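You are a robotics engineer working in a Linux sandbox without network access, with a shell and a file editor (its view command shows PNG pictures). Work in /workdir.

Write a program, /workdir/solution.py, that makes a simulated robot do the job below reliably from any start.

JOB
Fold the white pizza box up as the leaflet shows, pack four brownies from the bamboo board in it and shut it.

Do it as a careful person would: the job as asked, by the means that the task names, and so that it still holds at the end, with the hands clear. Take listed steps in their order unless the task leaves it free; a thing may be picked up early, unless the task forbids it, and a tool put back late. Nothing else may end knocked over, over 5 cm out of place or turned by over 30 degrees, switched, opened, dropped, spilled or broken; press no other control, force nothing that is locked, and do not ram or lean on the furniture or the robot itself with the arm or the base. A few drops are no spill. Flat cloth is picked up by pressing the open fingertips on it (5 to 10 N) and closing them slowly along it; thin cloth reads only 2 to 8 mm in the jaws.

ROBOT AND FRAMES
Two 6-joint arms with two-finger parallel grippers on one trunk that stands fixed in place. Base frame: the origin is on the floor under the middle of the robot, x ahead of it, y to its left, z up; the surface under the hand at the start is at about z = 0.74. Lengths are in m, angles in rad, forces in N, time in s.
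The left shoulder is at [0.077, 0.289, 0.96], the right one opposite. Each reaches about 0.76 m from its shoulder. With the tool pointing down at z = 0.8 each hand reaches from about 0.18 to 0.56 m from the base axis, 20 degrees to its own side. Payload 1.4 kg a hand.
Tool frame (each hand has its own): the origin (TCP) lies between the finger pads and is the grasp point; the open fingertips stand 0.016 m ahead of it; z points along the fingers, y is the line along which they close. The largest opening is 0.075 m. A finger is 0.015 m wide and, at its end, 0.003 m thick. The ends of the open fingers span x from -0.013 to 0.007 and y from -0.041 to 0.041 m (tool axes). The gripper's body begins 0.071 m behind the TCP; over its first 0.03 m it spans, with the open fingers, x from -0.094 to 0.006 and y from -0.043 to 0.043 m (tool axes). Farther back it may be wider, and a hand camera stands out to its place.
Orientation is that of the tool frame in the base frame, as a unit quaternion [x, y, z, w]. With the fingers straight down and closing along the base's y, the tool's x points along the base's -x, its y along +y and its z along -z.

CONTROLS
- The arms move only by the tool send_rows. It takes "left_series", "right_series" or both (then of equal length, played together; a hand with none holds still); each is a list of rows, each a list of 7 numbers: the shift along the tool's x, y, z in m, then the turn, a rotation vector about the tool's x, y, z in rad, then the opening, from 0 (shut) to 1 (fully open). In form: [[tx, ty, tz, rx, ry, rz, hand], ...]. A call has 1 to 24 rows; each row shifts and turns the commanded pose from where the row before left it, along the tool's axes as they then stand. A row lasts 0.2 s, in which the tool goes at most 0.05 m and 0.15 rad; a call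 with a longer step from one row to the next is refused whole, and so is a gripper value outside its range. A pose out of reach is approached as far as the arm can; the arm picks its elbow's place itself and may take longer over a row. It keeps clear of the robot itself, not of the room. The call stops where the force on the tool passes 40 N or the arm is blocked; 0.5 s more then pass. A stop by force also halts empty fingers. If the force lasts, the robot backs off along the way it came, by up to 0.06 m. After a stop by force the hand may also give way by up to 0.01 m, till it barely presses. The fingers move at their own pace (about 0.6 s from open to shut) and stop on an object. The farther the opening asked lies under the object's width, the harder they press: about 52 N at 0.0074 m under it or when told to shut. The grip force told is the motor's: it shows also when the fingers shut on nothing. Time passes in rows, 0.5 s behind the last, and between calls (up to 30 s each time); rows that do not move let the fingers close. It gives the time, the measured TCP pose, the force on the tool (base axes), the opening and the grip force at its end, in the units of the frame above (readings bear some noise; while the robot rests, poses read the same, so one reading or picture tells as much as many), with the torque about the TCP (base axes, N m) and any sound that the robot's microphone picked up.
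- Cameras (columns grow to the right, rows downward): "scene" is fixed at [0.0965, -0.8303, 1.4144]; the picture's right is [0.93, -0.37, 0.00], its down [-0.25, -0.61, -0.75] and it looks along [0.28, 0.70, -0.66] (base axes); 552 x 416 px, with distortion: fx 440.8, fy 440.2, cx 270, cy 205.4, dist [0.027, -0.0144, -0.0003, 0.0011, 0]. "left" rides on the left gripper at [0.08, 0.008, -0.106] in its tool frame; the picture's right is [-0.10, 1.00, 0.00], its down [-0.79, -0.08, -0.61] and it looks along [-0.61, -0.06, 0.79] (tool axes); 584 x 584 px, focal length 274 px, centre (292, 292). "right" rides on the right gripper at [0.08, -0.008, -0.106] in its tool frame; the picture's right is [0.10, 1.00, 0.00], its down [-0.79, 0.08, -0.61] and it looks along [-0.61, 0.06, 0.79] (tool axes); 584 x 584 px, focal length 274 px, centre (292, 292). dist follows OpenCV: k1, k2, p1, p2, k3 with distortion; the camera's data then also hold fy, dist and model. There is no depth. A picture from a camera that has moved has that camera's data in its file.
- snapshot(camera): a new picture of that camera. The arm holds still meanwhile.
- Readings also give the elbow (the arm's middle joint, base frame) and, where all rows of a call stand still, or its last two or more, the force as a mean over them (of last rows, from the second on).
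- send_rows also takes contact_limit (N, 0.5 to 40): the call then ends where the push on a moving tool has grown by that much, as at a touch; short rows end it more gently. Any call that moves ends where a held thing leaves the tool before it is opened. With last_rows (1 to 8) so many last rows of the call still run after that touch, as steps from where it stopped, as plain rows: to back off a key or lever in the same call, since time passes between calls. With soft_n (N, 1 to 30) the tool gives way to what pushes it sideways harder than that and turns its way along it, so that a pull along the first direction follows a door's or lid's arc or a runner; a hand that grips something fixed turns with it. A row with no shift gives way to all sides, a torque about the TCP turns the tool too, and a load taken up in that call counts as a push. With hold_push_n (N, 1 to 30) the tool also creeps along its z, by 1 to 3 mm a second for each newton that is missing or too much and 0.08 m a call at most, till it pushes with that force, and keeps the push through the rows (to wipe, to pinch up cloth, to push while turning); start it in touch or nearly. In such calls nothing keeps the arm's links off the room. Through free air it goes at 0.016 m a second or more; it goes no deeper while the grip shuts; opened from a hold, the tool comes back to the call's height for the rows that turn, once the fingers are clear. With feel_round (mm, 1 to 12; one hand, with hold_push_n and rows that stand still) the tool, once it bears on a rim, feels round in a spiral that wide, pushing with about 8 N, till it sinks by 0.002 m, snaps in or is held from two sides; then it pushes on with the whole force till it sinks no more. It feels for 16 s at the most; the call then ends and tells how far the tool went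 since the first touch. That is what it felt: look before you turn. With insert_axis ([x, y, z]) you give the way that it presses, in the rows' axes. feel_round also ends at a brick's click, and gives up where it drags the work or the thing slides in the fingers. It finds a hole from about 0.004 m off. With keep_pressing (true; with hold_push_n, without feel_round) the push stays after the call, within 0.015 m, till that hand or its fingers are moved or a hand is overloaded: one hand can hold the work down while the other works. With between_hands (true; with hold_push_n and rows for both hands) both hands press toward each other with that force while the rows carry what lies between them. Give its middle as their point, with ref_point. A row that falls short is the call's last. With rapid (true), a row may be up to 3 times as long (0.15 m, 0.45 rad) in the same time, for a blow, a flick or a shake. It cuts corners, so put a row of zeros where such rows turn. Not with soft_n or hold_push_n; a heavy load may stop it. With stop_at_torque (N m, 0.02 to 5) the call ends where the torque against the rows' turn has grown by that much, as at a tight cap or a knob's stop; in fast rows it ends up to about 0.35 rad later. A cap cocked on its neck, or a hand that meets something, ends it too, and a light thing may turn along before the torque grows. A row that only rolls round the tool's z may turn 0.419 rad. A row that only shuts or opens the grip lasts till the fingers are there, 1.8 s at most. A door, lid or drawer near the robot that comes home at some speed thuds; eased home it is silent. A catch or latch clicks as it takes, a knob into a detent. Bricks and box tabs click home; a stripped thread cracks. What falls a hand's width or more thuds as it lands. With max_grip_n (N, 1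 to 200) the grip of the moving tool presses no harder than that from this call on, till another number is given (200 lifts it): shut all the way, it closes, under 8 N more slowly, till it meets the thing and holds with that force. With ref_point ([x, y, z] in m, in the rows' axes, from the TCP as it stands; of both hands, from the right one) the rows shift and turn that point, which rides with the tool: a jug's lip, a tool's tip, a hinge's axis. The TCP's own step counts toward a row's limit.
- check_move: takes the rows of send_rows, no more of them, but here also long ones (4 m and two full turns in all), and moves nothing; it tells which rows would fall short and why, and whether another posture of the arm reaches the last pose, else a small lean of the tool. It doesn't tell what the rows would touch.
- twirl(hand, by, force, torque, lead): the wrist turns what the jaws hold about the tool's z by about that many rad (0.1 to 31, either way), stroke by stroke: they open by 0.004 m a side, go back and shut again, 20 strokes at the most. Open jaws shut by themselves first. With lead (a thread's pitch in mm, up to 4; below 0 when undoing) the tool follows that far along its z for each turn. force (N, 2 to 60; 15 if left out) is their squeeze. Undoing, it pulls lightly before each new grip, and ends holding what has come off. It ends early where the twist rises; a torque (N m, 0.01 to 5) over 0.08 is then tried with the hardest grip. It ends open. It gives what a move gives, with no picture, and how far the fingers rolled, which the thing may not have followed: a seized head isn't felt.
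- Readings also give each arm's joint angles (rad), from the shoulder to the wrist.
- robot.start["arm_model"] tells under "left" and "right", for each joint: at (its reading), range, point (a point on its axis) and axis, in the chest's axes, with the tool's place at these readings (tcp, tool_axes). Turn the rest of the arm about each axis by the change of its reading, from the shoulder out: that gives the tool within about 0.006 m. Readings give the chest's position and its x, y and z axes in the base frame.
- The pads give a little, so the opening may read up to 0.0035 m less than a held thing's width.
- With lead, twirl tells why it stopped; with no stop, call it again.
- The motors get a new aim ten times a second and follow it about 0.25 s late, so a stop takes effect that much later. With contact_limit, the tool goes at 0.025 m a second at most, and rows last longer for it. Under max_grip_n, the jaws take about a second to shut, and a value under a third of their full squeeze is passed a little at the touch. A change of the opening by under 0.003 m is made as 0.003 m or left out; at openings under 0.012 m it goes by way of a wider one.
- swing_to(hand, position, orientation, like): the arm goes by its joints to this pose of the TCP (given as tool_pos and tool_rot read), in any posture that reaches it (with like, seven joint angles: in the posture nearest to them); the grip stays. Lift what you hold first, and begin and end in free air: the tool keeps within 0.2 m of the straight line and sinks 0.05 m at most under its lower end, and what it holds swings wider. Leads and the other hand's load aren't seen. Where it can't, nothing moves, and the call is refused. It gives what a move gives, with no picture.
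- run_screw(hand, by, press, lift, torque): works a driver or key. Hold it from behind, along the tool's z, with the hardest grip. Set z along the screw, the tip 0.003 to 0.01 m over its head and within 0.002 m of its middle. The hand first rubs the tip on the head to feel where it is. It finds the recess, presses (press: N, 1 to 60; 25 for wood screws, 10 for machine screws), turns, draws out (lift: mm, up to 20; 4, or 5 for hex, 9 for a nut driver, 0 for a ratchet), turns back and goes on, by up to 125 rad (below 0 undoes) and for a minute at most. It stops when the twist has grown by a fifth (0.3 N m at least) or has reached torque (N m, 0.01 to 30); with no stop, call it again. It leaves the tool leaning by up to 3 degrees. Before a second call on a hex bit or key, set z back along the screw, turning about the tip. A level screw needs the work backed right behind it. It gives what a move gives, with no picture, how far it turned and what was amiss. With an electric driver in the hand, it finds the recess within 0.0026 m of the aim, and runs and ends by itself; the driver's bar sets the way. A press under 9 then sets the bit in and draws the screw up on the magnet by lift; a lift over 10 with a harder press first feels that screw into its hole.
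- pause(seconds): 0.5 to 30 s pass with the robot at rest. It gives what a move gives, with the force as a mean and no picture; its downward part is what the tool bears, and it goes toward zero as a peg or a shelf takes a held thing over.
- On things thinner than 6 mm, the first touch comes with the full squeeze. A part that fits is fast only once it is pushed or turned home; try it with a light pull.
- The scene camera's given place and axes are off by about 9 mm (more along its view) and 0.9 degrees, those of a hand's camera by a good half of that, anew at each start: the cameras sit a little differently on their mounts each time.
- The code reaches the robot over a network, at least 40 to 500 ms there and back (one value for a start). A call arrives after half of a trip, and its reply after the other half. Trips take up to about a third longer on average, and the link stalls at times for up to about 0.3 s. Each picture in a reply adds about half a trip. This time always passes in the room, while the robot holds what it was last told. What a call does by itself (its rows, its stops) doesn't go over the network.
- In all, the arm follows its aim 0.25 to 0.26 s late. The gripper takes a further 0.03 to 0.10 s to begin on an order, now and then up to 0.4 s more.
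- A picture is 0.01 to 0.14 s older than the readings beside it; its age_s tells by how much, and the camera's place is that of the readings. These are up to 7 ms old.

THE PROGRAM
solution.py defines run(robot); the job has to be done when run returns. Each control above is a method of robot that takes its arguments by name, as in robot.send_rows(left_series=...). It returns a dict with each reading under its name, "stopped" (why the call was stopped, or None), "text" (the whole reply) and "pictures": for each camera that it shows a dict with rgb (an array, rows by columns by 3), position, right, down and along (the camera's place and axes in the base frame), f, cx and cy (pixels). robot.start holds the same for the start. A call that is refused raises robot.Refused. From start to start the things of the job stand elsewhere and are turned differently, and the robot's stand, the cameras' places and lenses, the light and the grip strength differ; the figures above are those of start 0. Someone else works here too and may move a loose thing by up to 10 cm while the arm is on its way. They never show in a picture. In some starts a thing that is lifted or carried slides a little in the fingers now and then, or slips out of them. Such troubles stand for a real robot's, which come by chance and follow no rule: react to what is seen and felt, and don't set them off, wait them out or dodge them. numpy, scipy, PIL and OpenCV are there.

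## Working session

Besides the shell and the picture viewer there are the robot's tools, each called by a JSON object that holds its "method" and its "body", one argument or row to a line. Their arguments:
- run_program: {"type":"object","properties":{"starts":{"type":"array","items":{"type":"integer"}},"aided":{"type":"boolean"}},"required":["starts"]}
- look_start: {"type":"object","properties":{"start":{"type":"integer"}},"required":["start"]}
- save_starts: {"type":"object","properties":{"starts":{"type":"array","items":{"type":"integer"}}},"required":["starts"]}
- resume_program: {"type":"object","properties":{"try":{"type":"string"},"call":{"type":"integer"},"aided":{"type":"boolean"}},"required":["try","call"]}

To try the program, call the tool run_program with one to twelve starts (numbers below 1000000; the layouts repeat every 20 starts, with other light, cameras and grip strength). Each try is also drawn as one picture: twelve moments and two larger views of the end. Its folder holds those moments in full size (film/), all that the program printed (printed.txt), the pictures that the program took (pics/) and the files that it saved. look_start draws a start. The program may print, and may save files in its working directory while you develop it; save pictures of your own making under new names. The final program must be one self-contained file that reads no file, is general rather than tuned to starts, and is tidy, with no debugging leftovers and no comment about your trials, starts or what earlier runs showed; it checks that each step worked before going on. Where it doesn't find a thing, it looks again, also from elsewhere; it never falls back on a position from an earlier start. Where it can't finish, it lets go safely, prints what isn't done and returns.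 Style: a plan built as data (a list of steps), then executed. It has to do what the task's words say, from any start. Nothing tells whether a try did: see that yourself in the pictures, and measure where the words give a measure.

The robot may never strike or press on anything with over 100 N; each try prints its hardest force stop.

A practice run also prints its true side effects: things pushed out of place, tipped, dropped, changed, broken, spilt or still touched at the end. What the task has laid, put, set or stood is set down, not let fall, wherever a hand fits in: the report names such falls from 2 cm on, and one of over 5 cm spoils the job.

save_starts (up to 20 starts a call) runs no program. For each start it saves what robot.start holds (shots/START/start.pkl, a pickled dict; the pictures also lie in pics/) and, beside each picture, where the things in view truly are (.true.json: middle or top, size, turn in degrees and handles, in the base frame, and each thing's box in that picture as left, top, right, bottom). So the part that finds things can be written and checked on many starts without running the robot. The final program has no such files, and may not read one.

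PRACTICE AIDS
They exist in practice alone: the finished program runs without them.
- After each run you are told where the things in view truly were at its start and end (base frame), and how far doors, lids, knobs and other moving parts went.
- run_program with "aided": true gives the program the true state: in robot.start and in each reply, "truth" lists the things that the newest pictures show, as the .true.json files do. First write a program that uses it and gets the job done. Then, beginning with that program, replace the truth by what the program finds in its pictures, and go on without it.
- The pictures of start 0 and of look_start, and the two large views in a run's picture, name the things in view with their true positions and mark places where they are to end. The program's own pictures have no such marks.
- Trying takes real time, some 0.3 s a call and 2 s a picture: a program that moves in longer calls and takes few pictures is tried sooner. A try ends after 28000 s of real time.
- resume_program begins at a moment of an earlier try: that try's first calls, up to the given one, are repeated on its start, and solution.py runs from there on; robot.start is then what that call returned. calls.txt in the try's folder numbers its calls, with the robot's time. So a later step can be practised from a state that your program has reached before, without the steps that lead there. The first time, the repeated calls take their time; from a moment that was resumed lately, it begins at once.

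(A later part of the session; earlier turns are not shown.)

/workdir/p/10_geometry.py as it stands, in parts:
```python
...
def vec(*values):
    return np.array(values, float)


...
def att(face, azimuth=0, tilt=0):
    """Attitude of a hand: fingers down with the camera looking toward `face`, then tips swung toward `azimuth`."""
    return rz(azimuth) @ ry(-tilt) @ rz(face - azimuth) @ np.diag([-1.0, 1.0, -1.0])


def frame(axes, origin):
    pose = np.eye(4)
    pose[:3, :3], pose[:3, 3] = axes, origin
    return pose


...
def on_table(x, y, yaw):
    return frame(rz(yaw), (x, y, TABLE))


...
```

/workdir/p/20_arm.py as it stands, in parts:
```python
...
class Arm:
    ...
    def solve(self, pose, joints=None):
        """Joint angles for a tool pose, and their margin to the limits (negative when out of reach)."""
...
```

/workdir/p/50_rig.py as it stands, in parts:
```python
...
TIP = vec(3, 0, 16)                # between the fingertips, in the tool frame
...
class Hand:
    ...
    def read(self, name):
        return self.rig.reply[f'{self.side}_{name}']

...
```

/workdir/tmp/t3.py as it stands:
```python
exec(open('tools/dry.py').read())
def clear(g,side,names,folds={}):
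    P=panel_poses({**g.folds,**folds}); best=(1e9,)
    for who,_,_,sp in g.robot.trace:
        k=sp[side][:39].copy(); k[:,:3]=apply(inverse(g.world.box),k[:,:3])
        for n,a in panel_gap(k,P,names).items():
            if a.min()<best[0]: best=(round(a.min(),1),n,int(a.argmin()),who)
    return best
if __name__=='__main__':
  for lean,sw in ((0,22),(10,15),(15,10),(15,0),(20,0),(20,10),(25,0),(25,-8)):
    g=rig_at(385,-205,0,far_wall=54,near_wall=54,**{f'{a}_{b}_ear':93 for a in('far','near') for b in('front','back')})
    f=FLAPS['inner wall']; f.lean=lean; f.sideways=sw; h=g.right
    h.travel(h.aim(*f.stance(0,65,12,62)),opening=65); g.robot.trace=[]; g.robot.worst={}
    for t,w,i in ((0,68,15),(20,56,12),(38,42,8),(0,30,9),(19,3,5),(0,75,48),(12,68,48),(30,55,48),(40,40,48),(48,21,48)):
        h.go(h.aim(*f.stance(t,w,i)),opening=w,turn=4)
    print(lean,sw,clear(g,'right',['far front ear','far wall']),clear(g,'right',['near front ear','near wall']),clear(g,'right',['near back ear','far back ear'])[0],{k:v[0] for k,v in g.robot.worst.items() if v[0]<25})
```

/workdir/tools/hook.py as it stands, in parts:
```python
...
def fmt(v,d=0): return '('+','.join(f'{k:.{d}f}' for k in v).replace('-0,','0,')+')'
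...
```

```bash
cd /workdir; cat p/60* p/70* p/75*
```

```text
# ---------------------------------------------------------------- getting ready, holding and shifting the blank

PARKED = {'left': frame(att(-10), (300, 170, 950)), 'right': frame(att(10), (300, -360, 970))}
# Attitudes and base-frame places from which each hand views the flat blank to learn its arm's errors.
SURVEY = {
    'right': [((-90, 30, 50), (360, -200, 850)), ((-105, 90, 30), (390, -300, 835)), ((-75, -90, 30), (450, -210, 850)),
              ((90, 30, 50), (380, -260, 850)), ((75, 45, 50), (480, -390, 850)), ((105, -135, 30), (320, -150, 835)),
              ((30, 150, 0), (420, -340, 825))],
    'left': [((-105, 15, 50), (420, -50, 850)), ((-105, -90, 50), (400, -60, 850)), ((-90, -120, 40), (350, -170, 840)),
             ((0, -15, 20), (370, -100, 840)), ((30, -15, 50), (380, -140, 850)), ((75, -105, 50), (440, -70, 850)),
             ((45, -135, 40), (380, -70, 835))],
}


def park(rig, *sides):
    for side in sides:
        getattr(rig, side).travel(PARKED[side])


def survey(rig):
    """Finds the blank and calibrates both arms on it."""
    shots = {hand: [hand.snap()] for hand in rig.hands}
    park(rig, 'left')
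    for hand in (rig.right, rig.left):
        for angles, place in SURVEY[hand.side]:
            hand.travel(frame(att(*angles), place), opening=OPEN)
            shots[hand].append(hand.snap())
        park(rig, hand.side)
        shifts = [mount_shift(picture, mount, hand.width) for picture, mount, _, _ in shots[hand]]
        shifts = [shift for shift in shifts if shift is not None]
        if len(shifts) >= 3:
            rig.world.set_mount(hand.side, np.median(shifts, 0))
    for hand in (rig.right, rig.left):
        seen = [rig.world.observe(hand.side, camera_at, hand.view(picture, camera_at, postures))
                for picture, _, camera_at, postures in shots[hand]]
        if sum(match is not None for match in seen) < 5:
            raise Setback('the flat blank was not seen well enough')
    rig.world.fix_arms()


class Bearing:
    """Keeps a point of the hand, which sticks where it touches, bearing with a set force while the hand turns."""

    def __init__(self, hand):
        self.hand, self.extra, self.twist = hand, np.zeros(3), np.zeros(3)

    def aim(self, axes, place, point, push):
        return self.hand.aim(rotation(self.twist) @ axes, place, point, push + self.extra)

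    def go(self, stances, push, lead_in=(), **options):
        """Each stance is (attitude, place, tool point); errors of force and attitude correct the next move."""
        hand = self.hand
        hand.go(*lead_in, *[self.aim(*stance, push) for stance in stances], **{'stride': 5, 'turn': 3, **options})
        self.extra = np.clip(self.extra + (0.4, 0.4, 0.6) * (push + hand.force), (-6, -6, -18), (6, 6, 18))
        self.twist = np.clip(self.twist + 0.5 * rotvec(stances[-1][0] @ hand.pose[:3, :3].T), -0.05, 0.05)

    def land(self, stance, force):
        """Comes down from just above the card and builds up the force."""
        axes, place, point = stance
        self.hand.settle(axes, place + 3 * UP, point, tolerance=1.6)
        self.go([stance], -0.45 * force * UP, [self.hand.aim(axes, place - UP, point)] * 2, stride=3)
        for _ in range(3):
            self.go([stance], -force * UP)
            if abs(self.hand.force[2] - force) < 3.5:
                return
        if self.hand.force[2] < 0.6 * force:
            raise Setback('the fingers did not come to bear on the card')


def ease_off(hand, distance, point=TIP, **options):
    """Takes the load off a point of the hand, then draws the hand back along its fingers."""
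    axes, place = hand.pose[:3, :3], hand.where(point)
    hand.go(hand.aim(axes, place, point), hand.aim(axes, place + 5 * UP, point), stride=5)
    hand.go(hand.aim(axes, place + 5 * UP - distance * axes[:, 2], point), **options)


def must_look(hand, *doubts, **options):
    match = hand.look(*doubts, **options)
    if not match:
        raise Setback('the box was not where it was looked for')
    return match


def hover(hand, axes, place, *doubts, point=TIP, opening=None, moved=8):
    """Goes to a place over the box and looks; follows the box if that has moved."""
    for _ in range(3):
        hand.travel(hand.aim(axes, place, point), opening=opening, max_grip_n=200)
        match = must_look(hand, *doubts, moved=moved)
        if np.linalg.norm((hand.where(point) - place)[:2]) < 25:
            return match
    raise Setback('the box does not stay in its place')


# Hand, attitude and place on the floor panel for holding the box down, each clear of work at another corner.
PINS = {'front': ('left', att(-15, -90, 32), (0, 42)), 'near': ('left', att(-92, -42, 41), (-20, 0)),
        'back': ('right', att(-8, 62, 25), (-3, -50)), 'middle': ('right', att(-42, 70, 33), (2, -27))}


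@contextmanager
def pinned(rig, name, force=24):
    """Holds the floor panel down with one hand meanwhile."""
    side, axes, spot = PINS[name]
    hand, place = getattr(rig, side), vec(*spot, CARD + 2)
    hover(hand, axes, place + 30 * UP - 50 * axes[:, 2], opening=0)
    Bearing(hand).land((axes, place, TIP), force)
    yield
    ease_off(hand, 0)
    hand.shift(35 * UP - 50 * hand.pose[:3, 2])
    park(rig, side)


def follow(hand, held):
    """Takes the box to have moved with the hand since this had the pose `held`."""
    world = hand.rig.world
    box = world.box @ hand.pose @ inverse(held)
    world.state[:3] = *apply(box, held[:3, 3])[:2], np.degrees(rotvec(box[:3, :3])[2])
    world.state[:2] -= (world.box[:3, :3] @ held[:3, 3])[:2]


def offset_from(rig, place):
    return np.abs(rig.world.state[:2] - place).max()


def slide(rig, place, tolerance, force=14):
    """Slides the box toward a place of the table by two fingertips that press on its floor."""
    hand, axes, spot = rig.right, att(0), vec(0, -15, CARD)
    for _ in range(5):
        if offset_from(rig, place) < tolerance:
            return
        hover(hand, axes, spot + 75 * UP, opening=OPEN)
        bearing = Bearing(hand)
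        bearing.land((axes, spot, TIP), force)
        held, way = hand.pose, apply(inverse(rig.world.box), (*place, TABLE))
        press, lead = force - bearing.extra[2], np.zeros(3)
        for goal in between(spot, spot + way, int(np.linalg.norm(way) / 25) + 2):
            hand.go(hand.aim(rotation(bearing.twist) @ axes, goal + lead, TIP,
                             0.4 * force * way / np.linalg.norm(way) - press * UP), stride=8)
            lead = np.clip(lead + 0.6 * (goal - hand.where()) * (1, 1, 0), -20, 20)
            press -= 0.6 * (hand.force[2] - force)
        follow(hand, held)
        ease_off(hand, 70)
        must_look(hand)
    raise Setback('the box could not be slid to its place')


def drag(hand, place):
    """Brings the box, which the hand grips by a wall, to a place of the table and turns it square."""
    held = hand.pose
    hand.rig.world.state[:3] = *place, 0
    hand.go(hand.aim(held[:3, :3], held[:3, 3], np.zeros(3)), stride=10, turn=2.5)
    follow(hand, held)


def near_wall_grip(hand, width, inset, height=0, force=0):
    axes = att(-90, -90, 20)
    return hand.aim(axes, vec(inset - 86.5, 25, CARD + height), pad(np.sign(axes[0, 1]), width), -force * UP)


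def hold_near_wall(rig, place):
    """The left hand stands the near wall up and sets the box in a place by it."""
    hand, axes = rig.left, att(-90, -90, 20)
    park(rig, 'right')
    hover(hand, axes, vec(-81.5, 25, 85), point=pad(np.sign(axes[0, 1]), 50), opening=50)
    hand.go(near_wall_grip(hand, 50, 5, 45), near_wall_grip(hand, 50, 5, 3), stride=15)
    way = ((42, 5), (34, 4), (26, 4), (18, 3), (10, 2), (3, 1.4))
    hand.go(*[near_wall_grip(hand, width, inset, 2) for width, inset in way], opening=[42, 34, 26, 18, 10, 0],
            max_grip_n=20)
    hand.grip(0, 20)
    drag(hand, place)


def release_near_wall(hand, width):
    hand.go(near_wall_grip(hand, 3, 1.4, 3), near_wall_grip(hand, width, 10, 4), opening=[0, width], max_grip_n=200)
    hand.go(near_wall_grip(hand, width, 10, 85), stride=20)


ROLLING = att(0, 0, 22)


def front_grip(hand, tilt=0, height=0, force=0):
    """Astride the front wall, with the box tipped forward about its front edge by `tilt`."""
    edge, tipped = vec(0, 92.9, 0), rx(-tilt)
    return hand.aim(tipped @ ROLLING, edge + tipped @ (vec(-30, 88.1, 15 + height) - edge), TIP, -force * UP)


def hold_front(rig, place):
    """The left hand takes the box by its finished front wall and sets it in a place."""
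    hand = rig.left
    park(rig, 'right')
    hover(hand, ROLLING, vec(-30, 88.1, 90), opening=34)
    hand.go(front_grip(hand, 0, 50), front_grip(hand), stride=15)
    hand.grip(0, 15)
    if not 5 < hand.width < 16:
        raise Setback('the front wall is not between the fingers')
    drag(hand, place)


def release_front(hand):
    hand.grip(28)
    hand.go(front_grip(hand, 0, 75), stride=20)


def centre(rig, place):
    """Sets the box, whose near wall is up, square in a place of the table unless it stands there."""
    if rig.folds['back'] < 10:
        slide(rig, place, 65)
    if offset_from(rig, place) < 13 and abs(rig.world.state[2]) < 5:
        return
    if rig.folds['front'] > 80:
        hold_front(rig, place)
        release_front(rig.left)
    else:
        hold_near_wall(rig, place)
        release_near_wall(rig.left, 50)
    must_look(rig.left)
    park(rig, 'left')


# ---------------------------------------------------------------- raising flaps that lie flat on the table

class Flap:
    """A flap as the right hand works it: one fingertip bears on the card inside the crease, the other takes the edge."""

    def __init__(self, hinges, outward, crease, length, sideways, face, rise=0, lean=0):
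        self.hinges, self.outward, self.crease, self.rise = hinges, outward, crease, rise
        self.length, self.sideways, self.face, self.lean = length, sideways, face, lean

    def angle(self, rig):
        return sum(rig.folds[name] for name in self.hinges)

    def doubt(self, low, high):
        return [{name: share * angle for name, share in self.hinges.items()} for angle in np.arange(low, high + 1, 3)]

    def stance(self, tilt, width, inset, height=0):
        axes = att(self.face, self.outward, tilt) @ ry(-self.lean)
        side = -np.sign(axes[:, 1] @ rz(self.outward)[:, 0])
        return axes, rz(self.outward) @ (self.crease - inset, self.sideways, CARD + height), pad(side, width + 3)


FLAPS = {
    'far wall': Flap({'far wall': 1}, 0, 86.5, 48.5, -10, 90),
    'near wall': Flap({'near wall': 1}, 180, 86.5, 48.5, 10, 90),
    'inner wall': Flap({'rim': 0.33, 'inner': 0.67}, 90, 143, 49.8, 1, 0, 3, 15),
    'far wing': Flap({'far wing': 1}, 0, 81.2, 41.2, -235, -90),
    'near wing': Flap({'near wing': 1}, 180, 81.2, 41.2, 235, -90),
    'flap': Flap({'flap': 1}, -90, 313.4, 39.9, 0, 0),
}
BEARING_FORCE = 25


def roll_edge_up(hand, flap, bearing, tilt, roll=38):
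    """Grips the flap's edge and rolls the hand about the bearing fingertip; briskly, for the edge creeps off."""
    hand.grip(0, 8)
    width = hand.width
    place = hand.where(flap.stance(tilt, width, 0)[2]) * (1, 1, 0) + CARD * UP
    stances = [flap.stance(goal, width - 4 * (goal / roll) ** 2, 0) for goal in between(tilt, roll, 8)]
    bearing.go([(axes, place, point) for axes, _, point in stances], -BEARING_FORCE * UP, stride=20, turn=7,
               max_grip_n=13)
    width, axes = hand.width, hand.pose[:3, :3]
    held, opened = (flap.stance(0, gap, 0)[2] for gap in (width, width + 12))
    place = hand.where(held)
    hand.go(hand.aim(axes, place + UP, held), hand.aim(axes, place + 7 * UP, opened), opening=[width + 3, width + 12],
            stride=12, max_grip_n=200)


def close_upright(hand, flap, bearing, inset):
    """Shuts the jaws on a half raised flap and bends it past upright; tells whether the flap gave."""
    for width in (34, 23, 12):
        bearing.go([flap.stance(0, width, inset)], -20 * UP, opening=width, max_grip_n=14, stride=4)
        if hand.width > width + 8:
            return False
    hand.go(hand.aim(*flap.stance(4, 8, inset - 2), -8 * UP), hand.aim(*flap.stance(8, 3, 4)), opening=0, max_grip_n=25)
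    hand.go(hand.aim(*flap.stance(19, 3, 5, 4)))
    hand.go(hand.aim(*flap.stance(0, 3, 4, 5)))
    hand.go(hand.aim(*flap.stance(0, 55, 7, 6)), opening=55, max_grip_n=200)
    return True


def raise_flap(rig, name):
    """Works a flap up stroke by stroke; it springs part of the way back after each."""
    hand, flap = rig.right, FLAPS[name]
    for _ in range(9):
        axes, place, point = flap.stance(0, 65, 12, 62)
        hover(hand, axes, place, flap.doubt(0, 72), point=point, opening=65)
        angle = flap.angle(rig)
        if angle > 45:
            return
        flat, inset = angle < 4, 15 if angle < 25 else 9
        tilt, width = -3.2 if flat else -1, min(OPEN, inset + flap.length * cos(angle) + (4 if flat else 6))
        hand.go(hand.aim(*flap.stance(tilt, width, inset, 14)), opening=width)
        must_look(hand, moved=2)
        bearing = Bearing(hand)
        bearing.land(flap.stance(tilt, width, inset), BEARING_FORCE)
        if angle < 33 or not close_upright(hand, flap, bearing, inset):
            roll_edge_up(hand, flap, bearing, tilt)
        hand.go(hand.aim(*flap.stance(0, 65, inset, 50)), opening=65)
    raise Setback(f'the {name} did not come up')


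def fold_over(rig, name, wanted):
    """With one fingertip bearing far inside the crease, the other sweeps a raised flap over, till it rests upright."""
    hand, flap = rig.right, FLAPS[name]
    for _ in range(5):
        axes, place, point = flap.stance(0, OPEN, 40, 65)
        hover(hand, axes, place, flap.doubt(0, 100), point=point, opening=OPEN)
        if flap.angle(rig) > wanted:
            return
        if flap.angle(rig) < 40:
            raise Setback(f'the {name} has sunk back')
        inset, lever = min(48, OPEN - 6 - flap.rise - flap.length * cos(flap.angle(rig))), 0.63 * flap.length
        way = [(6, 72), (12, 68)]
        for angle in np.arange(70, 171 if inset > 0.9 * flap.length else 141, 10):
            ahead = inset + lever * cos(angle) + CARD / 2 * sin(angle)
            above = lever * sin(angle) - CARD / 2 * (1 + cos(angle)) + 2 * flap.rise * angle / 180
            way.append((np.degrees(np.arctan2(above, ahead)), np.hypot(ahead, above)))
        bearing = Bearing(hand)
        bearing.land(flap.stance(-1, OPEN, inset), BEARING_FORCE)
        for leg in np.array_split(np.array(way), 3):
            bearing.go([flap.stance(tilt, width - 3, inset) for tilt, width in leg], -BEARING_FORCE * UP, turn=4,
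                       stride=8, opening=leg[:, 1], max_grip_n=30)
        back = way[-2::-2] + [(0, OPEN)]
        bearing.go([flap.stance(tilt, width - 3, inset) for tilt, width in back], -13 * UP, turn=5, stride=10,
                   opening=[width for _, width in back], max_grip_n=200)
        ease_off(hand, 60)
    raise Setback(f'the {name} did not fold over')


# ---------------------------------------------------------------- side walls and ears

FIRST_PLACE = (385, -205)
# For each ear: the hand that folds it, its attitude, where the other hand holds the floor, and a safe place nearby.
EARS = {'near back ear': ('right', att(-90, 0, 2), 'front', (att(-90), (-40, -150, 110))),
        'far back ear': ('right', att(-90, -60, 4), 'near', (att(-90), (60, -150, 110))),
        'far front ear': ('right', att(90, 70, 10), 'near', (att(90), (95, -125, 100))),
        'near front ear': ('left', att(-88, -85, 18), 'back', (att(-88, -85, 18), (-90, 150, 110)))}


def raise_wall(rig, name):
    if rig.folds['near wall'] > 45:
        centre(rig, FIRST_PLACE)
    else:
        slide(rig, (393, -190), 20)
    raise_flap(rig, name)


class Ear:
    """The moves of a hand around one ear; each is a command and an opening."""

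    def __init__(self, rig, name):
        side, self.axes = EARS[name][:2]
        self.rig, self.hand, self.name, self.wall = rig, getattr(rig, side), name, PANELS[name][0]
        self.mirror = vec(1 if 'far' in name else -1, 1 if 'front' in name else -1)
        self.outer = np.sign(self.axes[0, 1]) * self.mirror[0]

    def touch(self, side, width, ear, wall, height, gap=0, lift=0):
        """One finger, `height` above its end, meets the ear's top edge at these fold angles."""
        folds = {self.name: ear, self.wall: wall}
        place = self.rig.place(self.name, self.mirror * (133, 125.2), folds=folds) + lift * UP
        way = (self.axes.T @ (self.rig.normal(self.name, folds) * (1, 1, 0)))[:2]
        way /= np.linalg.norm(way)
        half = vec(3.5 + 0.39 * height, 1.25 + 0.165 * height)
        point = vec(7 - half[0], side * (width / 2 + half[1])) + way * (half @ np.abs(way) + gap)
        return self.hand.aim(self.axes, place, np.r_[point, 16 - height]), width

    def jaws(self, inside, outside, along):
        """The jaws astride the wall, between these distances from the box's middle."""
        return self.hand.aim(self.axes, np.r_[self.mirror * ((inside + outside) / 2, along), 26]), outside - inside

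    def play(self, *moves, stride=9):
        self.hand.go(*[aim for aim, _ in moves], opening=[width for _, width in moves], stride=stride)

    def look(self):
        must_look(self.hand, pairs(span(self.name, 0, 112), span(self.wall, 44, 64)), moved=3)
        return self.rig.folds[self.name], self.rig.folds[self.wall]

    def sweep(self, ear, wall):
        """Pushes the ear past square with the back of the outer finger."""
        side = self.outer
        self.play(self.touch(side, 40, ear, wall, 28, 8), stride=15)
        self.play(*[self.touch(side, 40, angle, np.interp(angle, (0, 20), (wall, 70)), np.interp(angle, (0, 45), (28, 20)))
                    for angle in (0, 10, 20, 30, 45, 60, 75, 90, 105, 120) if angle > ear - 10])
        self.play(self.touch(side, 40, 95, 65, 20), self.touch(side, 40, 70, 60, 20, 4),
                  self.touch(side, 40, 70, 60, 20, 4, 50))
        self.rig.folds[self.name] = max(ear, 64)

    def crease(self, ear, wall):
        """Draws the ear round with the inner finger and pinches it flat to its wall, so that it rests square."""
        side = -self.outer
        self.play(self.touch(side, 30, ear, wall, 25, 10, 45), self.touch(side, 30, ear, wall, 25, 10), stride=15)
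        self.play(*[self.touch(side, width, angle, 65, 25) for width, angle in ((50, 75), (62, 90), (66, 105))
                    if angle > ear], self.jaws(56, 120, 64), self.jaws(66, 112, 55))
        self.play(self.jaws(78, 110, 52), self.jaws(88, 108, 50), self.jaws(92, 106, 50))
        self.hand.grip(8, 14)
        self.play(self.jaws(70, 112, 55), self.jaws(56, 120, 64), self.touch(side, 64, 100, 60, 25),
                  self.touch(side, 55, 85, 60, 25, 5), self.touch(side, 55, 85, 60, 25, 5, 55), stride=15)
        self.rig.folds[self.name] = 92


def fold_ear(rig, name):
    ear, (pin, nearby) = Ear(rig, name), EARS[name][2:]
    centre(rig, FIRST_PLACE)
    park(rig, ear.hand.side)
    with pinned(rig, pin):
        over = ear.touch(ear.outer, 40, rig.folds[name], rig.folds[ear.wall], 28, 8, 55)[0]
        ear.hand.travel(ear.hand.aim(*nearby), over, opening=40, max_grip_n=10)
        for _ in range(5):
            angle, wall = ear.look()
            if angle > 80:
                break
            (ear.sweep if angle < 52 else ear.crease)(angle, wall)
        else:
            raise Setback(f'the {name} did not stay folded in')
        ear.hand.travel(ear.hand.aim(*nearby), PARKED[ear.hand.side])
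```

```bash
cd /workdir; cat p/8* p/9*
```

```text
# ---------------------------------------------------------------- the front wall

SECOND_PLACE = (380, -155)


def spring(angle, lever):
    """The force with which a wall's crease resists at this angle and distance from it."""
    return 7 * min(angle, 0.38 * angle + 8) / lever


def curl_inner_wall(rig):
    """Breaks in the rim's two creases while the front wall still lies flat."""
    centre(rig, FIRST_PLACE)
    raise_flap(rig, 'inner wall')
    centre(rig, FIRST_PLACE)
    fold_over(rig, 'inner wall', 78)


def raise_front(rig):
    """Hooks a fingertip under the curled rim to lift the front wall, then gets behind it and bends it past upright."""
    hand, axes, sideways = rig.left, att(0, -90, 30), -15
    point = pad(np.sign(axes[1, 1]), OPEN)

    def rim(angle):
        return rig.place('inner', (sideways, 146.5), folds={'front': angle}) + 2.5 * axes[:, 2]

    def face(angle, depth):
        if angle < 60:
            return rig.place('front', (sideways, 139.7), folds={'front': angle}) + depth * axes[:, 2]
        return rig.place('front', (sideways, 139.7 - depth), folds={'front': angle})

    def near(place, ahead=0, above=0):
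        return hand.aim(axes, place + (0, ahead, above), point)

    def lifting(place, angle, inward, lever=50):
        return hand.aim(axes, place, point, rx(angle) @ (0, -inward, spring(angle, lever)))

    def by_rim(start):
        hand.go(near(rim(start), 8, 3))
        hand.go(near(rim(start), 8, -1.5), near(rim(start), -1, -1.5), lifting(rim(start) - (0, 1, 1), 0, 4), stride=3)
        hand.go(*[lifting(rim(angle), angle, 4) for angle in between(start, 50, 10)], stride=5)
        hand.go(*[near(rim(angle), ahead) for angle, ahead in ((40, 4), (30, 10), (20, 15))], near(rim(20), 15, 30))
        rig.folds['front'] = max(start, 20)

    def by_face(start):
        depth = min(13, face(start, 0)[2] - 3)
        hand.go(near(face(start, depth), 15), near(face(start, depth)), stride=8)
        hand.go(*[lifting(face(angle, depth), angle, 1.5) for angle in np.linspace(start, 55, 7)],
                *[lifting(face(angle, depth), angle, 1.5, 40) for angle in (65, 75, 85, 95, 105)], stride=4)
        hand.go(*[near(face(angle, depth)) for angle in (90, 75, 60, 50)], near(face(50, depth), 15),
                near(face(50, depth), 15, 50))
        rig.folds['front'] = 45

    centre(rig, FIRST_PLACE)
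    with pinned(rig, 'middle', 26):
        hand.travel(near(rim(rig.folds['front']), 10, 70), opening=OPEN, max_grip_n=200)
        for _ in range(6):
            hand.go(near(rim(rig.folds['front']), 15, 30))
            must_look(hand, span('front', 0, 60, 3), moved=3)
            if rig.folds['front'] > 33:
                break
            (by_rim if rig.folds['front'] < 12 else by_face)(rig.folds['front'])
        else:
            raise Setback('the front wall did not come up')
        hand.shift(50 * UP)
        park(rig, 'left')


def press_back_ears(rig):
    """The right hand stands the far wall up by its back ear and bears on both back ears, which holds both walls."""
    hand, axes, width, start = rig.right, att(-90, 90, 42), 60, rig.folds['far wall']
    point = vec(-13.5, np.sign(axes[0, 1]) * (width / 2 + 10.2), -4)

    def on_ear(angle, height=0, force=0):
        place = rig.place('far back ear', (127.5, -135.2), -1.4, {'far wall': angle})
        return hand.aim(axes, vec(place[0], -90, place[2] + height), point, -force * UP)

    hand.travel(on_ear(start, 40), opening=width, max_grip_n=200)
    must_look(hand, moved=3)
    hand.go(on_ear(start, 10), on_ear(start), stride=8)
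    hand.go(*[on_ear(angle, 0, 5 + 0.15 * (angle - start)) for angle in [start, *between(start, 90, 8), 90]], stride=4)
    hand.go(hand.aim(axes, vec(0, -90, 42), point * (1, 0, 1), -28 * UP), stride=5)
    rig.folds.update({'far wall': 90, 'near wall': 90})


def roll_inner_wall(rig):
    """The left hand stands the front wall up, and its inner finger draws the inner wall down over the ears."""
    hand, side, sideways, start = rig.left, np.sign(ROLLING[1, 1]), -30, rig.folds['front']

    def behind(angle, gap=0, height=0, loaded=False):
        corner = max((rig.place(panel, (sideways, v), folds={'front': angle})
                      for panel, v in (('front', 139.7), ('rim', 146.5))), key=lambda place: place[1])
        push = rx(angle) @ (0, -2, spring(angle, 50)) * loaded
        return hand.aim(ROLLING, corner + (0, gap, height), pad(side, OPEN, 5), push)

    def roll(*way, **options):
        hand.go(*[hand.aim(rx(-tilt) @ ROLLING, vec(sideways, 93, height), pad(side, width), vec(0, -inward, -down))
                  for height, tilt, width, inward, down in way], opening=[leg[2] for leg in way], stride=5, turn=4,
                **options)

    hand.travel(behind(start, 6, 80), opening=OPEN, max_grip_n=200)
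    must_look(hand, moved=3)
    hand.go(behind(start, 6), behind(start), stride=12)
    hand.go(*[behind(angle, loaded=True) for angle in [*np.linspace(start, 90, 10), 90]], stride=5)
    roll((40, 10, 75, 7, 1.5), (40, 25, 75, 7, 1.5), (40, 40, 75, 7, 1.5))
    roll((40, 40, 62, 7, 1.5), (40, 40, 52, 7, 1.5), (40, 40, 52, 7, 1.5), max_grip_n=30)
    roll((40, 30, 49, 7, 1.5), (40, 20, 46, 6, 2))
    roll((40, 10, 44, 5, 3), (39, 0, 42, 4, 4))
    roll((30, 0, 37, 3, 5), (22, 0, 29, 3, 5))
    roll((19, 0, 20, 2, 4), (18, 0, 15, 2, 4))
    roll((18, 0, 9, 1, 3), (18, 0, 9, 1, 3), max_grip_n=12)
    hand.grip(0, 12)
    rig.folds.update(front=90, rim=60, inner=120)


def seat_tabs(rig):
    """The right hand leaves the ears and presses on the rim, and the left one strokes down, till the tabs click."""
    left, right, axes, clicks = rig.left, rig.right, att(-70, 145, 15), rig.clicks
    way = [right.aim(axes, vec(95, -40, 85)), right.aim(axes, vec(85, 40, 78))]

    def on_rim(height, force=0):
        return right.aim(axes, vec(66, 85.5, height), TIP, -force * vec(0, 0.08, 1))

    ease_off(right, 0)
    right.shift((0, -10, 45))
    right.travel(*way, on_rim(72), opening=0, max_grip_n=10)
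    right.look(moved=2)
    right.settle(axes, vec(66, 85.5, 59), stride=8)
    right.go(on_rim(54), on_rim(53, 8), stride=4)
    extra = 0
    for force in (16, 24, 28, 28):
        right.go(on_rim(53, force + extra), stride=3)
        extra = np.clip(extra + 0.6 * (force - right.force[2]), -8, 8)
    for height, force in ((-1, 6), (-4, 10), (-7, 14)):
        if rig.clicks == clicks:
            left.go(front_grip(left, 0, height, force), stride=2)
    for opening in (13, 0, 12, 0):
        if rig.clicks == clicks:
            left.grip(opening, 12)
    left.go(front_grip(left, 0, -3), stride=3)
    right.go(on_rim(53), on_rim(59), stride=4)
    right.go(on_rim(80))
    right.travel(*way[::-1])
    if rig.clicks == clicks:
        raise Setback('the tabs did not click home')
    rig.folds.update(LOCKED)


def lock_front(rig):
    slide(rig, FIRST_PLACE, 65)
    hold_near_wall(rig, SECOND_PLACE)
    rig.left.go(near_wall_grip(rig.left, 3, 1.4, 0, 8))
    rig.folds['near wall'] = 88
    press_back_ears(rig)
    release_near_wall(rig.left, 24)
    roll_inner_wall(rig)
    seat_tabs(rig)
    park(rig, 'right')
    release_front(rig.left)
    must_look(rig.left)
    park(rig, 'left')


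# ---------------------------------------------------------------- the lid

THIRD_PLACE = (380, -140)
BEHIND_LID = (att(-50), vec(0, -360, 215))


def crease_wing(rig, name):
    centre(rig, SECOND_PLACE)
    raise_flap(rig, name)
    fold_over(rig, name, 80)


def crease_flap(rig):
    centre(rig, SECOND_PLACE)
    raise_flap(rig, 'flap')


def raise_lid(rig):
    """The left hand tips the box so that the right one gets under the lid, which it then lifts with the back wall."""
    left, right, axes, point = rig.left, rig.right, att(-105, 75, 45), vec(7, 0, 16)

    def under(back, lid, out=1):
        place = rig.place('lid', (0, -288), out, {'back': back, 'lid': lid})
        return right.aim(axes, vec(0, place[1], max(place[2], 35)), point)

    slide(rig, SECOND_PLACE, 65)
    hold_front(rig, THIRD_PLACE)
    beyond = right.aim(att(-80, 70, 15), vec(0, -365, 120))
    right.travel(beyond, opening=0, max_grip_n=10)
    left.go(*[front_grip(left, tilt) for tilt in (5, 10, 15)], turn=3)
    right.go(right.aim(att(-100, 70, 35), vec(0, -345, 40)), right.aim(axes, vec(0, -310, 35)),
             right.aim(axes, vec(0, -283, 35)), stride=15)
    left.go(*[front_grip(left, tilt) for tilt in (10, 5, 0)], front_grip(left, 0, 0, 4), turn=3)
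    right.go(*[under(*folds) for folds in between((5, 5), (45, 13), 5) + between((45, 13), (82, 16), 5)], stride=15)
    right.go(*[under(*folds) for folds in between((82, 16), (40, 6), 5)], under(28, 0, 25), stride=20)
    right.go(right.aim(att(-100, 70, 35), vec(0, -325, 60)), beyond)
    right.travel(right.aim(*BEHIND_LID))
    release_front(left)
    rig.folds.update(back=30, lid=0)
    park(rig, 'right')
    hover(left, CARRY, vec(0, 30, 110), pairs(span('back', 0, 48), span('lid', 0, 8)))
    if rig.folds['back'] < 20:
        raise Setback('the lid did not come up')


# ---------------------------------------------------------------- brownies

CARRY = att(-90, -90, 32)
SIDE, THICKNESS, BOARD = 50, 20, 12
SLOTS = [vec(32, -18), vec(-32, -18), vec(32, 42), vec(-32, 42)]
# Base-frame places from which the left hand searches the board and the table around it.
LOOKOUTS = [(385, 90, 900), (385, 200, 900), (470, 120, 900), (310, 120, 900), (385, 0, 900)]


def brownies_in(view, camera, levels):
    """Pose in the box frame of the bottom of each brownie in a view; its size tells on which level it lies."""
    red, green, blue = np.moveaxis(np.log(cv2.GaussianBlur(view.rgb, (0, 0), 1) + 20), -1, 0)
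    redness = red - 1.5 * green + 0.5 * blue
    tops = ((redness > np.median(redness) + 0.1) & (view.clear > 0.5)).astype(np.uint8)
    tops = cv2.morphologyEx(cv2.morphologyEx(tops, cv2.MORPH_OPEN, np.ones((3, 3))), cv2.MORPH_CLOSE, np.ones((3, 3)))
    found = []
    for contour in cv2.findContours(tops, cv2.RETR_EXTERNAL, cv2.CHAIN_APPROX_NONE)[0]:
        rays, fits = view.rays(contour[:, 0].astype(float)) @ camera[:3, :3].T, []
        if len(rays) < 60 or rays[:, 2].max() > -0.2:
            continue
        for level in levels:
            outline = (camera[:2, 3] + rays[:, :2] * (level + THICKNESS - camera[2, 3]) / rays[:, 2:]).astype(np.float32)
            middle, sides, yaw = cv2.minAreaRect(outline)
            if min(sides) > SIDE - 12 and max(sides) < SIDE + 9 and cv2.contourArea(outline) > 0.75 * np.prod(sides):
                fits.append((abs(max(sides) - SIDE), frame(rz((yaw + 45) % 90 - 45), (*middle, level))))
        if fits:
            found.append(min(fits, key=lambda fit: fit[0])[1])
    return found


def in_box(pose):
    return np.abs(pose[:2, 3]).max() < 80


def packed_brownies(rig):
    """Looks into the box."""
    hover(rig.left, CARRY, vec(0, 10, 105), opening=68)
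    return [pose for pose in brownies_in(*rig.left.sight(), [CARD]) if in_box(pose)]


def next_brownie(rig):
    """The nearest brownie outside the box."""
    hand = rig.left
    for place in LOOKOUTS:
        hand.travel(frame(CARRY, place), opening=68, max_grip_n=200)
        found = [pose for pose in brownies_in(*hand.sight(), [BOARD]) if not in_box(pose) and pose[1, 3] > 95]
        if found:
            return min(found, key=lambda pose: pose[1, 3])
    raise Setback('no further brownie was found')


def astride(hand, brownie, height):
    """The jaws on both sides of a brownie, or so much higher."""
    return hand.aim(brownie[:3, :3] @ CARRY, apply(brownie, (0, -3, 5 + height)))


def pick_up(hand, brownie):
    levels = [CARD] if in_box(brownie) else [BOARD, 0]
    for _ in range(4):
        hand.travel(astride(hand, brownie, 62), opening=66, max_grip_n=200)
        found = brownies_in(*hand.sight(), levels)
        if not found:
            raise Setback('the brownie was lost from sight')
        before, brownie = brownie, min(found, key=lambda pose: np.linalg.norm(pose[:2, 3] - brownie[:2, 3]))
        if np.linalg.norm(before[:2, 3] - brownie[:2, 3]) < 20:
            break
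    hand.settle(brownie[:3, :3] @ CARRY, apply(brownie, (0, -3, 29)), tolerance=2, opening=62, stride=20)
    hand.shift(-24 * UP, stride=10)
    hand.grip(0, 3)
    if abs(hand.width - SIDE) > 6:
        raise Setback('the brownie is not between the fingers')
    return brownie


def set_down(hand, brownie, slot):
    """Carries a gripped brownie to a slot; it passes just above the front wall."""
    goal, clear = frame(np.eye(3), (*slot, CARD)), 25 if in_box(brownie) else 66
    hand.rig.carrying = True
    hand.go(astride(hand, brownie, 12), stride=8)
    way = [] if in_box(brownie) else [astride(hand, frame(np.eye(3), (slot[0], 125, 0)), clear)]
    hand.go(astride(hand, brownie, clear - brownie[2, 3]), *way, astride(hand, goal, clear - CARD), stride=25)
    hand.settle(CARRY, vec(slot[0], slot[1] - 3, CARD + 30), tolerance=2, stride=15)
    hand.shift(-26 * UP, stride=8)
    hand.rig.carrying = False
    hand.grip(hand.width + 8)
    hand.go(hand.aim(CARRY, vec(slot[0], slot[1] + 25, 85)), stride=20)


def pack(rig, count):
    """Sees to it that so many brownies lie in the box, each in a slot."""
    for _ in range(count + 2):
        packed = packed_brownies(rig)
        gaps = np.array([[np.abs(pose[:2, 3] - slot).max() for slot in SLOTS] for pose in packed]).reshape(-1, 4)
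        if len(packed) == 4 or len(packed) >= count and gaps.min(1).max() < 8:
            return
        free = np.flatnonzero((gaps >= 8).all(0))
        if len(packed) and gaps.min(1).max() >= 8:
            stray = gaps.min(1).argmax()
            brownie, slot = packed[stray], free[gaps[stray, free].argmin()]
        else:
            brownie, slot = next_brownie(rig), free[0]
        set_down(rig.left, pick_up(rig.left, brownie), SLOTS[slot])
    raise Setback('the brownies do not lie in their places')


# ---------------------------------------------------------------- shutting the box

POKING = att(0, -90, 50)
BRACING = att(0, 90, 41)


def hold_rim(rig):
    hand = rig.left
    hover(hand, POKING, vec(0, 115, 100), opening=0)
    hand.go(hand.aim(POKING, vec(0, 87, 62)), hand.aim(POKING, vec(0, 87, 54)), stride=8)
    hand.go(hand.aim(POKING, vec(0, 87, 53), TIP, -20 * UP), stride=4)


def swing_lid_over(rig):
    """One finger of the right hand pushes the lid over from behind; the other comes to brace the back wall."""
    hand, rest = rig.right, rig.folds['lid']

    def behind(back, lid, along, tilt, width, out=1.5):
        folds, azimuth = {'back': back, 'lid': lid}, np.interp(tilt, (42, 55), (90, 70))
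        return hand.aim(att(azimuth - 90, azimuth, tilt), rig.place('lid', (0, -140 - along), out, folds),
                        pad(1, width + 3), spring(max(lid - rest, 0), along) * rig.normal('lid', folds))

    way = [(rig.folds['back'], rest, 140, 55, 0), (90, 15, 110, 55, 0), (90, 22, 75, 55, 30), (90, 32, 55, 52, 64),
           (90, 48, 52, 46, 64), (90, 62, 50, 41, 64)]
    hand.travel(hand.aim(*BEHIND_LID), hand.aim(att(-30, 60, 35), vec(0, -340, 85)), opening=0, max_grip_n=200)
    hand.go(behind(*way[0], 30))
    hand.go(behind(*way[0]), stride=10)
    for start, end in zip(way, way[1:]):
        stages = between(start, end, 4)
        hand.go(*[behind(*stage) for stage in stages], opening=[stage[4] for stage in stages], stride=10, turn=4)
        peek(rig)
    rig.folds.update(back=90, lid=62)


def tuck_flap(rig):
    """The left hand bends the flap in until its edge is behind the front wall, and lowers the lid."""
    left, right, lever = rig.left, rig.right, 22

    def on_flap(lid, flap, out=2):
        return rig.place('flap', (0, -313.4 - lever), out, {'lid': lid, 'flap': flap})

    left.go(left.aim(POKING, vec(0, 87, 53)), left.aim(POKING, vec(0, 92, 60)), stride=5)
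    left.go(left.aim(POKING, vec(0, 135, 80)), left.aim(POKING, vec(0, 125, 135)), stride=15)
    must_look(left, pairs(span('lid', 48, 76, 2), span('flap', 44, 64)), moved=4)
    start, leads = (rig.folds['lid'], rig.folds['flap']), {left: np.zeros(3), right: np.zeros(3)}
    left.go(left.aim(POKING, on_flap(*start, 15)), left.aim(POKING, on_flap(*start)), stride=8)
    for lid, flap in between(start, (68, 80), 3) + between((68, 80), (72, 106), 4) + between((72, 106), (81, 103), 4):
        push = max(flap - start[1], 0) * 2.2 / lever * rig.normal('flap', {'lid': lid, 'flap': flap})
        goals = {left: (POKING, on_flap(lid, flap), TIP, push),
                 right: (BRACING, vec(0, -93.5, 32), pad(-1, 64), vec(0, -push[1], -2))}
        rig.send({hand: hand.rows([hand.aim(axes, place + leads[hand], point, force)], None, 5, 3)
                  for hand, (axes, place, point, force) in goals.items()})
        for hand, (_, place, point, _) in goals.items():
            leads[hand] = np.clip(leads[hand] + 0.8 * (place - hand.where(point)), -25, 25)
        peek(rig)
    away = [left.aim(POKING, on_flap(81, 90) + 2 * UP), left.aim(POKING, on_flap(81, 90, 20) + 10 * UP)]
    rig.send({left: left.rows(away, None, 4),
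              right: right.rows([right.aim(BRACING, vec(0, -93.5, 32), pad(-1, 64))], None, 4)})
    peek(rig)


def press_lid(rig):
    left, right, axes = rig.left, rig.right, att(0, -90, 30)
    left.go(left.aim(axes, vec(0, 105, 105)), left.aim(axes, vec(0, 65, 100)), stride=15)
    left.go(*[left.aim(axes, vec(0, 70, height), TIP, -force * UP) for height, force in ((75, 0), (62, 3), (53, 6))],
            stride=4)
    peek(rig)
    left.go(left.aim(axes, vec(0, 70, 53)), left.aim(axes, vec(0, 80, 120)), stride=10)
    right.shift((0, -10, 5))
    right.shift(-100 * BRACING[:, 2])
    rig.folds.update(lid=90, flap=90)
    peek(rig)


def shut(rig):
    hold_rim(rig)
    swing_lid_over(rig)
    tuck_flap(rig)
    press_lid(rig)
```

```bash
cd /workdir; cat tools/dry.py; cat tmp/t7.py; cat tools/lib.py; cat lg; ls runs | tail -15
```

```text
exec(open('/workdir/tools/lib.py').read())
def gap(a,b):
    d=np.linalg.norm(a[:,None,:3]-b[None,:,:3],axis=2)-a[:,None,3]-b[None,:,3]; i=np.unravel_index(d.argmin(),d.shape); return d[i],i
def panel_gap(sp,poses,names):
    out={}
    for n in names:
        p=apply(inverse(poses[n]),sp[:,:3]); c=A(PANELS[n][3]); nm=(np.roll(c,-1,0)-c)[:,::-1]*(1,-1)*_handed(c); nm=nm/np.linalg.norm(nm,axis=1)[:,None]
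        o=np.maximum((p[:,:2]@nm.T-(c*nm).sum(1)).max(1),0); out[n]=(np.hypot(o,p[:,2]-1.4)-1.4-sp[:,3])
    return out
class Fake:
    def __init__(s,k=0):
        s.start={k:v for k,v in start(k).items() if k!='pictures'}; s.P={h:pose_of(s.start,h) for h in ARMS}; s.q={h:joints_of(s.start,h) for h in ARMS}; s.w={h:75. for h in ARMS}; s.worst={}; s.n=0; s.trace=[]; s.sp={}
        for h in ARMS: s.upd(h)
    def upd(s,h):
        s.q[h],m=ARMS[h].solve(s.P[h],s.q[h]); s.sp[h]=ARMS[h].spheres(s.q[h],s.P[h],s.w[h]); return m
    def note(s,k,v,x=''):
        if v<s.worst.get(k,(1e9,))[0]: s.worst[k]=(round(float(v)),s.who,x)
    def reply(s):
        r={'text':'','stopped':None}
        for h in ARMS:
            q=np.zeros(7); q[JOINTS]=s.q[h]; r.update({h+'_tool_pos':s.P[h][:3,3]/1000,h+'_tool_rot':Rot.from_matrix(s.P[h][:3,:3]).as_quat(),h+'_joint angles':q,h+'_width':s.w[h]/1000,h+'_ft_force':np.zeros(3),h+'_torque':np.zeros(3),h+'_grip_force':0})
        return r
    def send_rows(s,left_series=None,right_series=None,**kw):
        f=sys._getframe(1)
        while f.f_code.co_name in('send','go','travel','grip','shift','play','roll','settle','<listcomp>'): f=f.f_back
        s.who=f'{f.f_code.co_name}:{f.f_lineno}'; s.n+=1
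        for i in range(len(left_series or right_series)):
            for h,S in (('left',left_series),('right',right_series)):
                if S is None: continue
                r=A(S[i]); assert np.linalg.norm(r[:3])<=0.05 and np.linalg.norm(r[3:6])<=0.15,(s.who,r)
                s.P[h]=s.P[h]@frame(rotation(r[3:6]),r[:3]*1000); s.w[h]=r[6]*75; m=s.upd(h); sp=s.sp[h]
                s.note('joint '+h[0],np.degrees(m),fmt(np.degrees(s.q[h]))); big=sp[sp[:,3]>16]; s.note('table '+h[0],(big[:,2]-big[:,3]-740).min())
                k=sp[:39]; s.note('platform '+h[0],(np.hypot(np.maximum(k[:,0]-180,0),np.maximum(k[:,2]-890,0))-k[:,3]).min())
                k=sp; s.note('leaflet '+h[0],(620+0.3*(k[:,2]-740)-k[:,0]-k[:,3]).min())
            g,i=gap(s.sp['left'],s.sp['right']); s.note('arms',g,(int(i[0]),int(i[1]))); s.trace.append((s.who,{h:s.P[h] for h in ARMS},dict(s.w),dict(s.sp)))
        return s.reply()
    def pause(s,seconds): return s.reply()
class _M: found=sought=100; seen=lambda s,n:100
Hand.look=lambda s,*a,**k:_M()
Arm.command=lambda s,p,e,f:p
Arm.true_pose=lambda s,q,e,l=0:s.forward(q)[0]
Bearing.land=lambda s,st,f:s.hand.go(s.hand.aim(*st))
Bearing.go=lambda s,sts,push,lead_in=(),**o:s.hand.go(*[s.hand.aim(*st) for st in sts],**{'stride':5,'turn':3,**o})
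def rig_at(x,y,yaw=0,**folds):
    g=Rig(Fake()); g.world.state[:3]=x,y,yaw; g.folds.update({k.replace('_',' '):v for k,v in folds.items()}); park(g,'left','right'); g.robot.worst={}; g.robot.trace=[]; return g
def trial(g,fn,*a,lim=15):
    g.robot.worst={}; g.robot.trace=[]
    try: fn(g,*a)
    except Setback as e: print('SETBACK',e)
    print(fn.__name__,*a,{k:v for k,v in g.robot.worst.items() if v[0]<lim or k=='arms'})
exec(open('tools/dry.py').read())
exec(open('tmp/t3.py').read().split('if __name__')[0].split('\n',1)[1])
peek=lambda *a:None
Hand.grip=lambda s,o,f=200:s.go(s.commanded,opening=o if o else 10 if f>5 else 49)
Hand.sight=lambda s:(0,0)
for place in ((380,-140),(388,-148),(372,-132)):
    THIRD_PLACE=place; print(place)
    g=rig_at(*place,0,far_wing=86,near_wing=86,flap=54,far_back_ear=90,near_back_ear=90); g.folds.update(LOCKED)
    trial(g,raise_lid); g.robot.trace=g.robot.trace[[i for i,t in enumerate(g.robot.trace) if t[0].startswith('raise_lid')][-6]:]; print(clear(g,'right',['lid','flap','far wing','near wing']))
    for (x,y,yaw),slot in zip(((430,70,-15),(340,70,15),(440,180,15),(330,180,-15)),SLOTS):
        b=inverse(g.world.box)@on_table(x,y,yaw); b[2,3]=12; brownies_in=lambda *a:[b]
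        trial(g,lambda g:set_down(g.left,pick_up(g.left,next_brownie(g)),slot)); print('   ',clear(g,'left',['lid','flap','back','far wall','near wall','front','inner','far back ear','near back ear']))

    trial(g,shut); g.robot.trace=[t for t in g.robot.trace if t[0].startswith('swing_lid')][:-22]; print(clear(g,'right',['lid','flap','far wing','near wing'],dict(back=30,lid=0,flap=54)))
import os,sys,glob,pickle,time; os.chdir('/workdir')
for _f in sorted(glob.glob('/workdir/p/*.py')): exec(compile(open(_f).read(),_f,'exec'))
from PIL import Image
from scipy.spatial.transform import Rotation as Rot
np.set_printoptions(precision=2,suppress=True,linewidth=200); A=np.array
def fmt(v,d=0): return '('+','.join(f'{k:.{d}f}' for k in v)+')'
def start(k): return pickle.load(open(f'/workdir/shots/{k}/start.pkl','rb'))
_s=start(0); ARMS={h:Arm(_s['arm_model'][h],frame(A(_s['chest axes']).T,A(_s['chest position'])*1000)) for h in ('left','right')}
def pose_of(last,h): return frame(Rot.from_quat(last[h+'_tool_rot']).as_matrix(),A(last[h+'_tool_pos'])*1000)
def joints_of(last,h): return ARMS[h].solve(pose_of(last,h),A(last[h+'_joint angles'])[JOINTS])[0]
def shots(run):
    S=pickle.load(open(f'/workdir/runs/{run}/shots.pkl','rb'))
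    for s in S: s['pic']['rgb']=cv2.imdecode(s['png'],1)
    return S
def overlay(view,m,k=1):
    im=view.rgb.astype(np.uint8).copy(); im[view.clear<0.5]=im[view.clear<0.5]//2+A([0,0,70],np.uint8); im=cv2.resize(im,None,fx=k,fy=k)
    if m is None or not m.sought: return im
    o=Outline(m.folds,m.camera[:3,3]); px=view.project(o,m.camera[None],slice(None))[0][0]
    for j in np.flatnonzero(m.weights>0): cv2.circle(im,tuple(np.rint((px[j]+.5)*k-.5).astype(int).tolist()),1,(0,200,0) if m.hits[j] else (255,0,0),-1)
    return im
def sheet(ims,cols,scale=1):
    ims=[cv2.resize(i,None,fx=scale,fy=scale,interpolation=cv2.INTER_AREA) for i in ims]; H=max(i.shape[0] for i in ims); W=max(i.shape[1] for i in ims)
    o=np.zeros((H*-(-len(ims)//cols),W*cols,3),np.uint8)
    for n,i in enumerate(ims): o[n//cols*H:n//cols*H+i.shape[0],n%cols*W:n%cols*W+i.shape[1]]=i
    Image.fromarray(o).save('/workdir/tmp/a.png')
def see(w,h,pic,last):
    q=joints_of(last,h); M=inverse(pose_of(last,h))@camera_pose(pic); cam=lambda e:ARMS[h].true_pose(q,e)@nudged(M,e[11:])
    sp=np.vstack([ARMS[k].spheres(joints_of(last,k),ARMS[k].true_pose(joints_of(last,k),w.errors(k)),last[k+'_width']*1000) for k in ARMS])
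    sp[:,:3]=apply(inverse(cam(w.errors(h))),sp[:,:3]); return View(pic,sp),cam,M
#!/bin/bash
# ./lg run [from-pattern] [exclude regex]
f=$(ls -d runs/$1* | tail -1)/log.txt
awk -v p="$2" 'p==""||$0~p{f=1} f' $f | grep -vE "${3:-^$}" | sed -E 's/ sd\([^)]*\)//; s/ +\| *$//; s/  +/ /g; s/-0([,)])/0\1/g; s/ r\(0,0,0\)//' | cut -c1-140
056_start3
056_start8
057_start1
057_start3
057_start8
058_start8
059_start8
060_start8
061_start8
062_start17
062_start4
063_start17
063_start4
064_start4
065_start4
```

```bash
cd /workdir; cat > tmp/t8.py <<'E'
exec(open('tools/dry.py').read())
for face,az,tilt in ((-50,0,0),(-50,-90,10),(-50,0,15),(-50,-30,15),(-60,30,20),(-50,45,25),(-70,45,20),(-40,30,25)):
  for z in (215,190):
    out=[]
    for place in ((380,-140),(388,-148),(372,-132)):
        b=on_table(*place,0); P=b@frame(att(face,az,tilt),vec(0,-360,z)-att(face,az,tilt)@TIP)
        q,m=ARMS['right'].solve(P); out.append(round(np.degrees(m)))
    print(face,az,tilt,z,out,fmt(np.degrees(q)))
print(np.degrees(ARMS['right'].limits).round())
E
python3 tmp/t8.py; ./lg 064 "== raise_lid"
```

```text
-50 0 0 215 [4, 1, 5] (-34,32,65,83,90,16)
-50 0 0 190 [10, 8, 11] (-34,32,72,77,90,16)
-50 -90 10 215 [12, 10, 13] (-30,26,74,75,99,20)
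-50 -90 10 190 [17, 16, 19] (-30,26,80,69,99,20)
-50 0 15 215 [22, 21, 23] (-38,19,85,65,81,13)
-50 0 15 190 [28, 27, 29] (-38,19,90,59,81,13)
-50 -30 15 215 [26, 25, 27] (-34,16,88,61,89,16)
-50 -30 15 190 [32, 31, 32] (-34,16,93,56,89,16)
-60 30 20 215 [17, 16, 18] (-43,24,81,70,71,18)
-60 30 20 190 [23, 21, 24] (-43,24,86,64,71,18)
-50 45 25 215 [10, 8, 11] (-44,30,73,77,65,6)
-50 45 25 190 [15, 14, 17] (-44,30,79,71,65,6)
-70 45 20 215 [10, 8, 12] (-44,29,75,76,70,26)
-70 45 20 190 [16, 14, 17] (-44,29,80,71,70,26)
-40 30 25 215 [19, 18, 20] (-43,22,82,68,66,-1)
-40 30 25 190 [25, 23, 26] (-43,23,87,62,66,-1)
[[-148.  173.]
 [ -88.  118.]
 [   2.  175.]
 [ -88.   88.]
 [   2.  178.]
 [-118.  118.]]
```

```bash
cd /workdir; sed -i 's/BEHIND_LID = (att(-50), vec(0, -360, 215))/BEHIND_LID = (att(-50, -30, 15), vec(0, -360, 215))/' p/85_lid.py; python3 tmp/t7.py 2>&1 | cut -c1-260 | head -14; ./b "*FROM('raise_lid','pack')" 064_4:end; tail -3 runs/064_start4/calls.txt; tail -5 runs/064_start4/log.txt
```

```text
(380, -140)
raise_lid {'arms': (101, 'raise_lid:34', (59, 13))}
(np.float64(60.7), 'flap', 13, 'park:17')
<lambda> {'arms': (135, 'set_down:81', (59, 35))}
    (np.float64(1.6), 'far wall', 31, '<lambda>:4')
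<lambda> {'arms': (123, 'set_down:81', (59, 35))}
    (np.float64(1.6), 'near wall', 18, '<lambda>:4')
<lambda> {'arms': (176, 'next_brownie:45', (35, 35))}
    (np.float64(1.6), 'far wall', 31, '<lambda>:4')
<lambda> {'arms': (182, 'set_down:81', (59, 35))}
    (np.float64(1.6), 'near wall', 18, '<lambda>:4')
shut {'arms': (107, 'press_lid:64', (13, 26))}
(np.float64(-20.2), 'flap', 32, 'swing_lid_over:30')
(388, -148)
resume 064_start4 605
604 1066.3 s send_rows
605 1066.4 s snapshot
606 1067.9 s snapshot
248 close_upr R(-1,-307,9) e(-1,-1,0) r(0,0,-0) F(0,-1,0) w55 g0 | lid=0 flap=54 box=(356,-160)2
249 raise_fla R(-1,-305,52) e(-1,0,-1) r(0,0,-0) F(0,0,-1) w65 g0 | 
251 look R 72/78 s0 d(-3,3,1) sd(1.7,1.5,0.3)  | 
== end @251 t1066
    
```

```bash
cd /workdir; ./b "*FROM('raise_lid')" 064_4:end
```

```text
resume 064_start4 605
```

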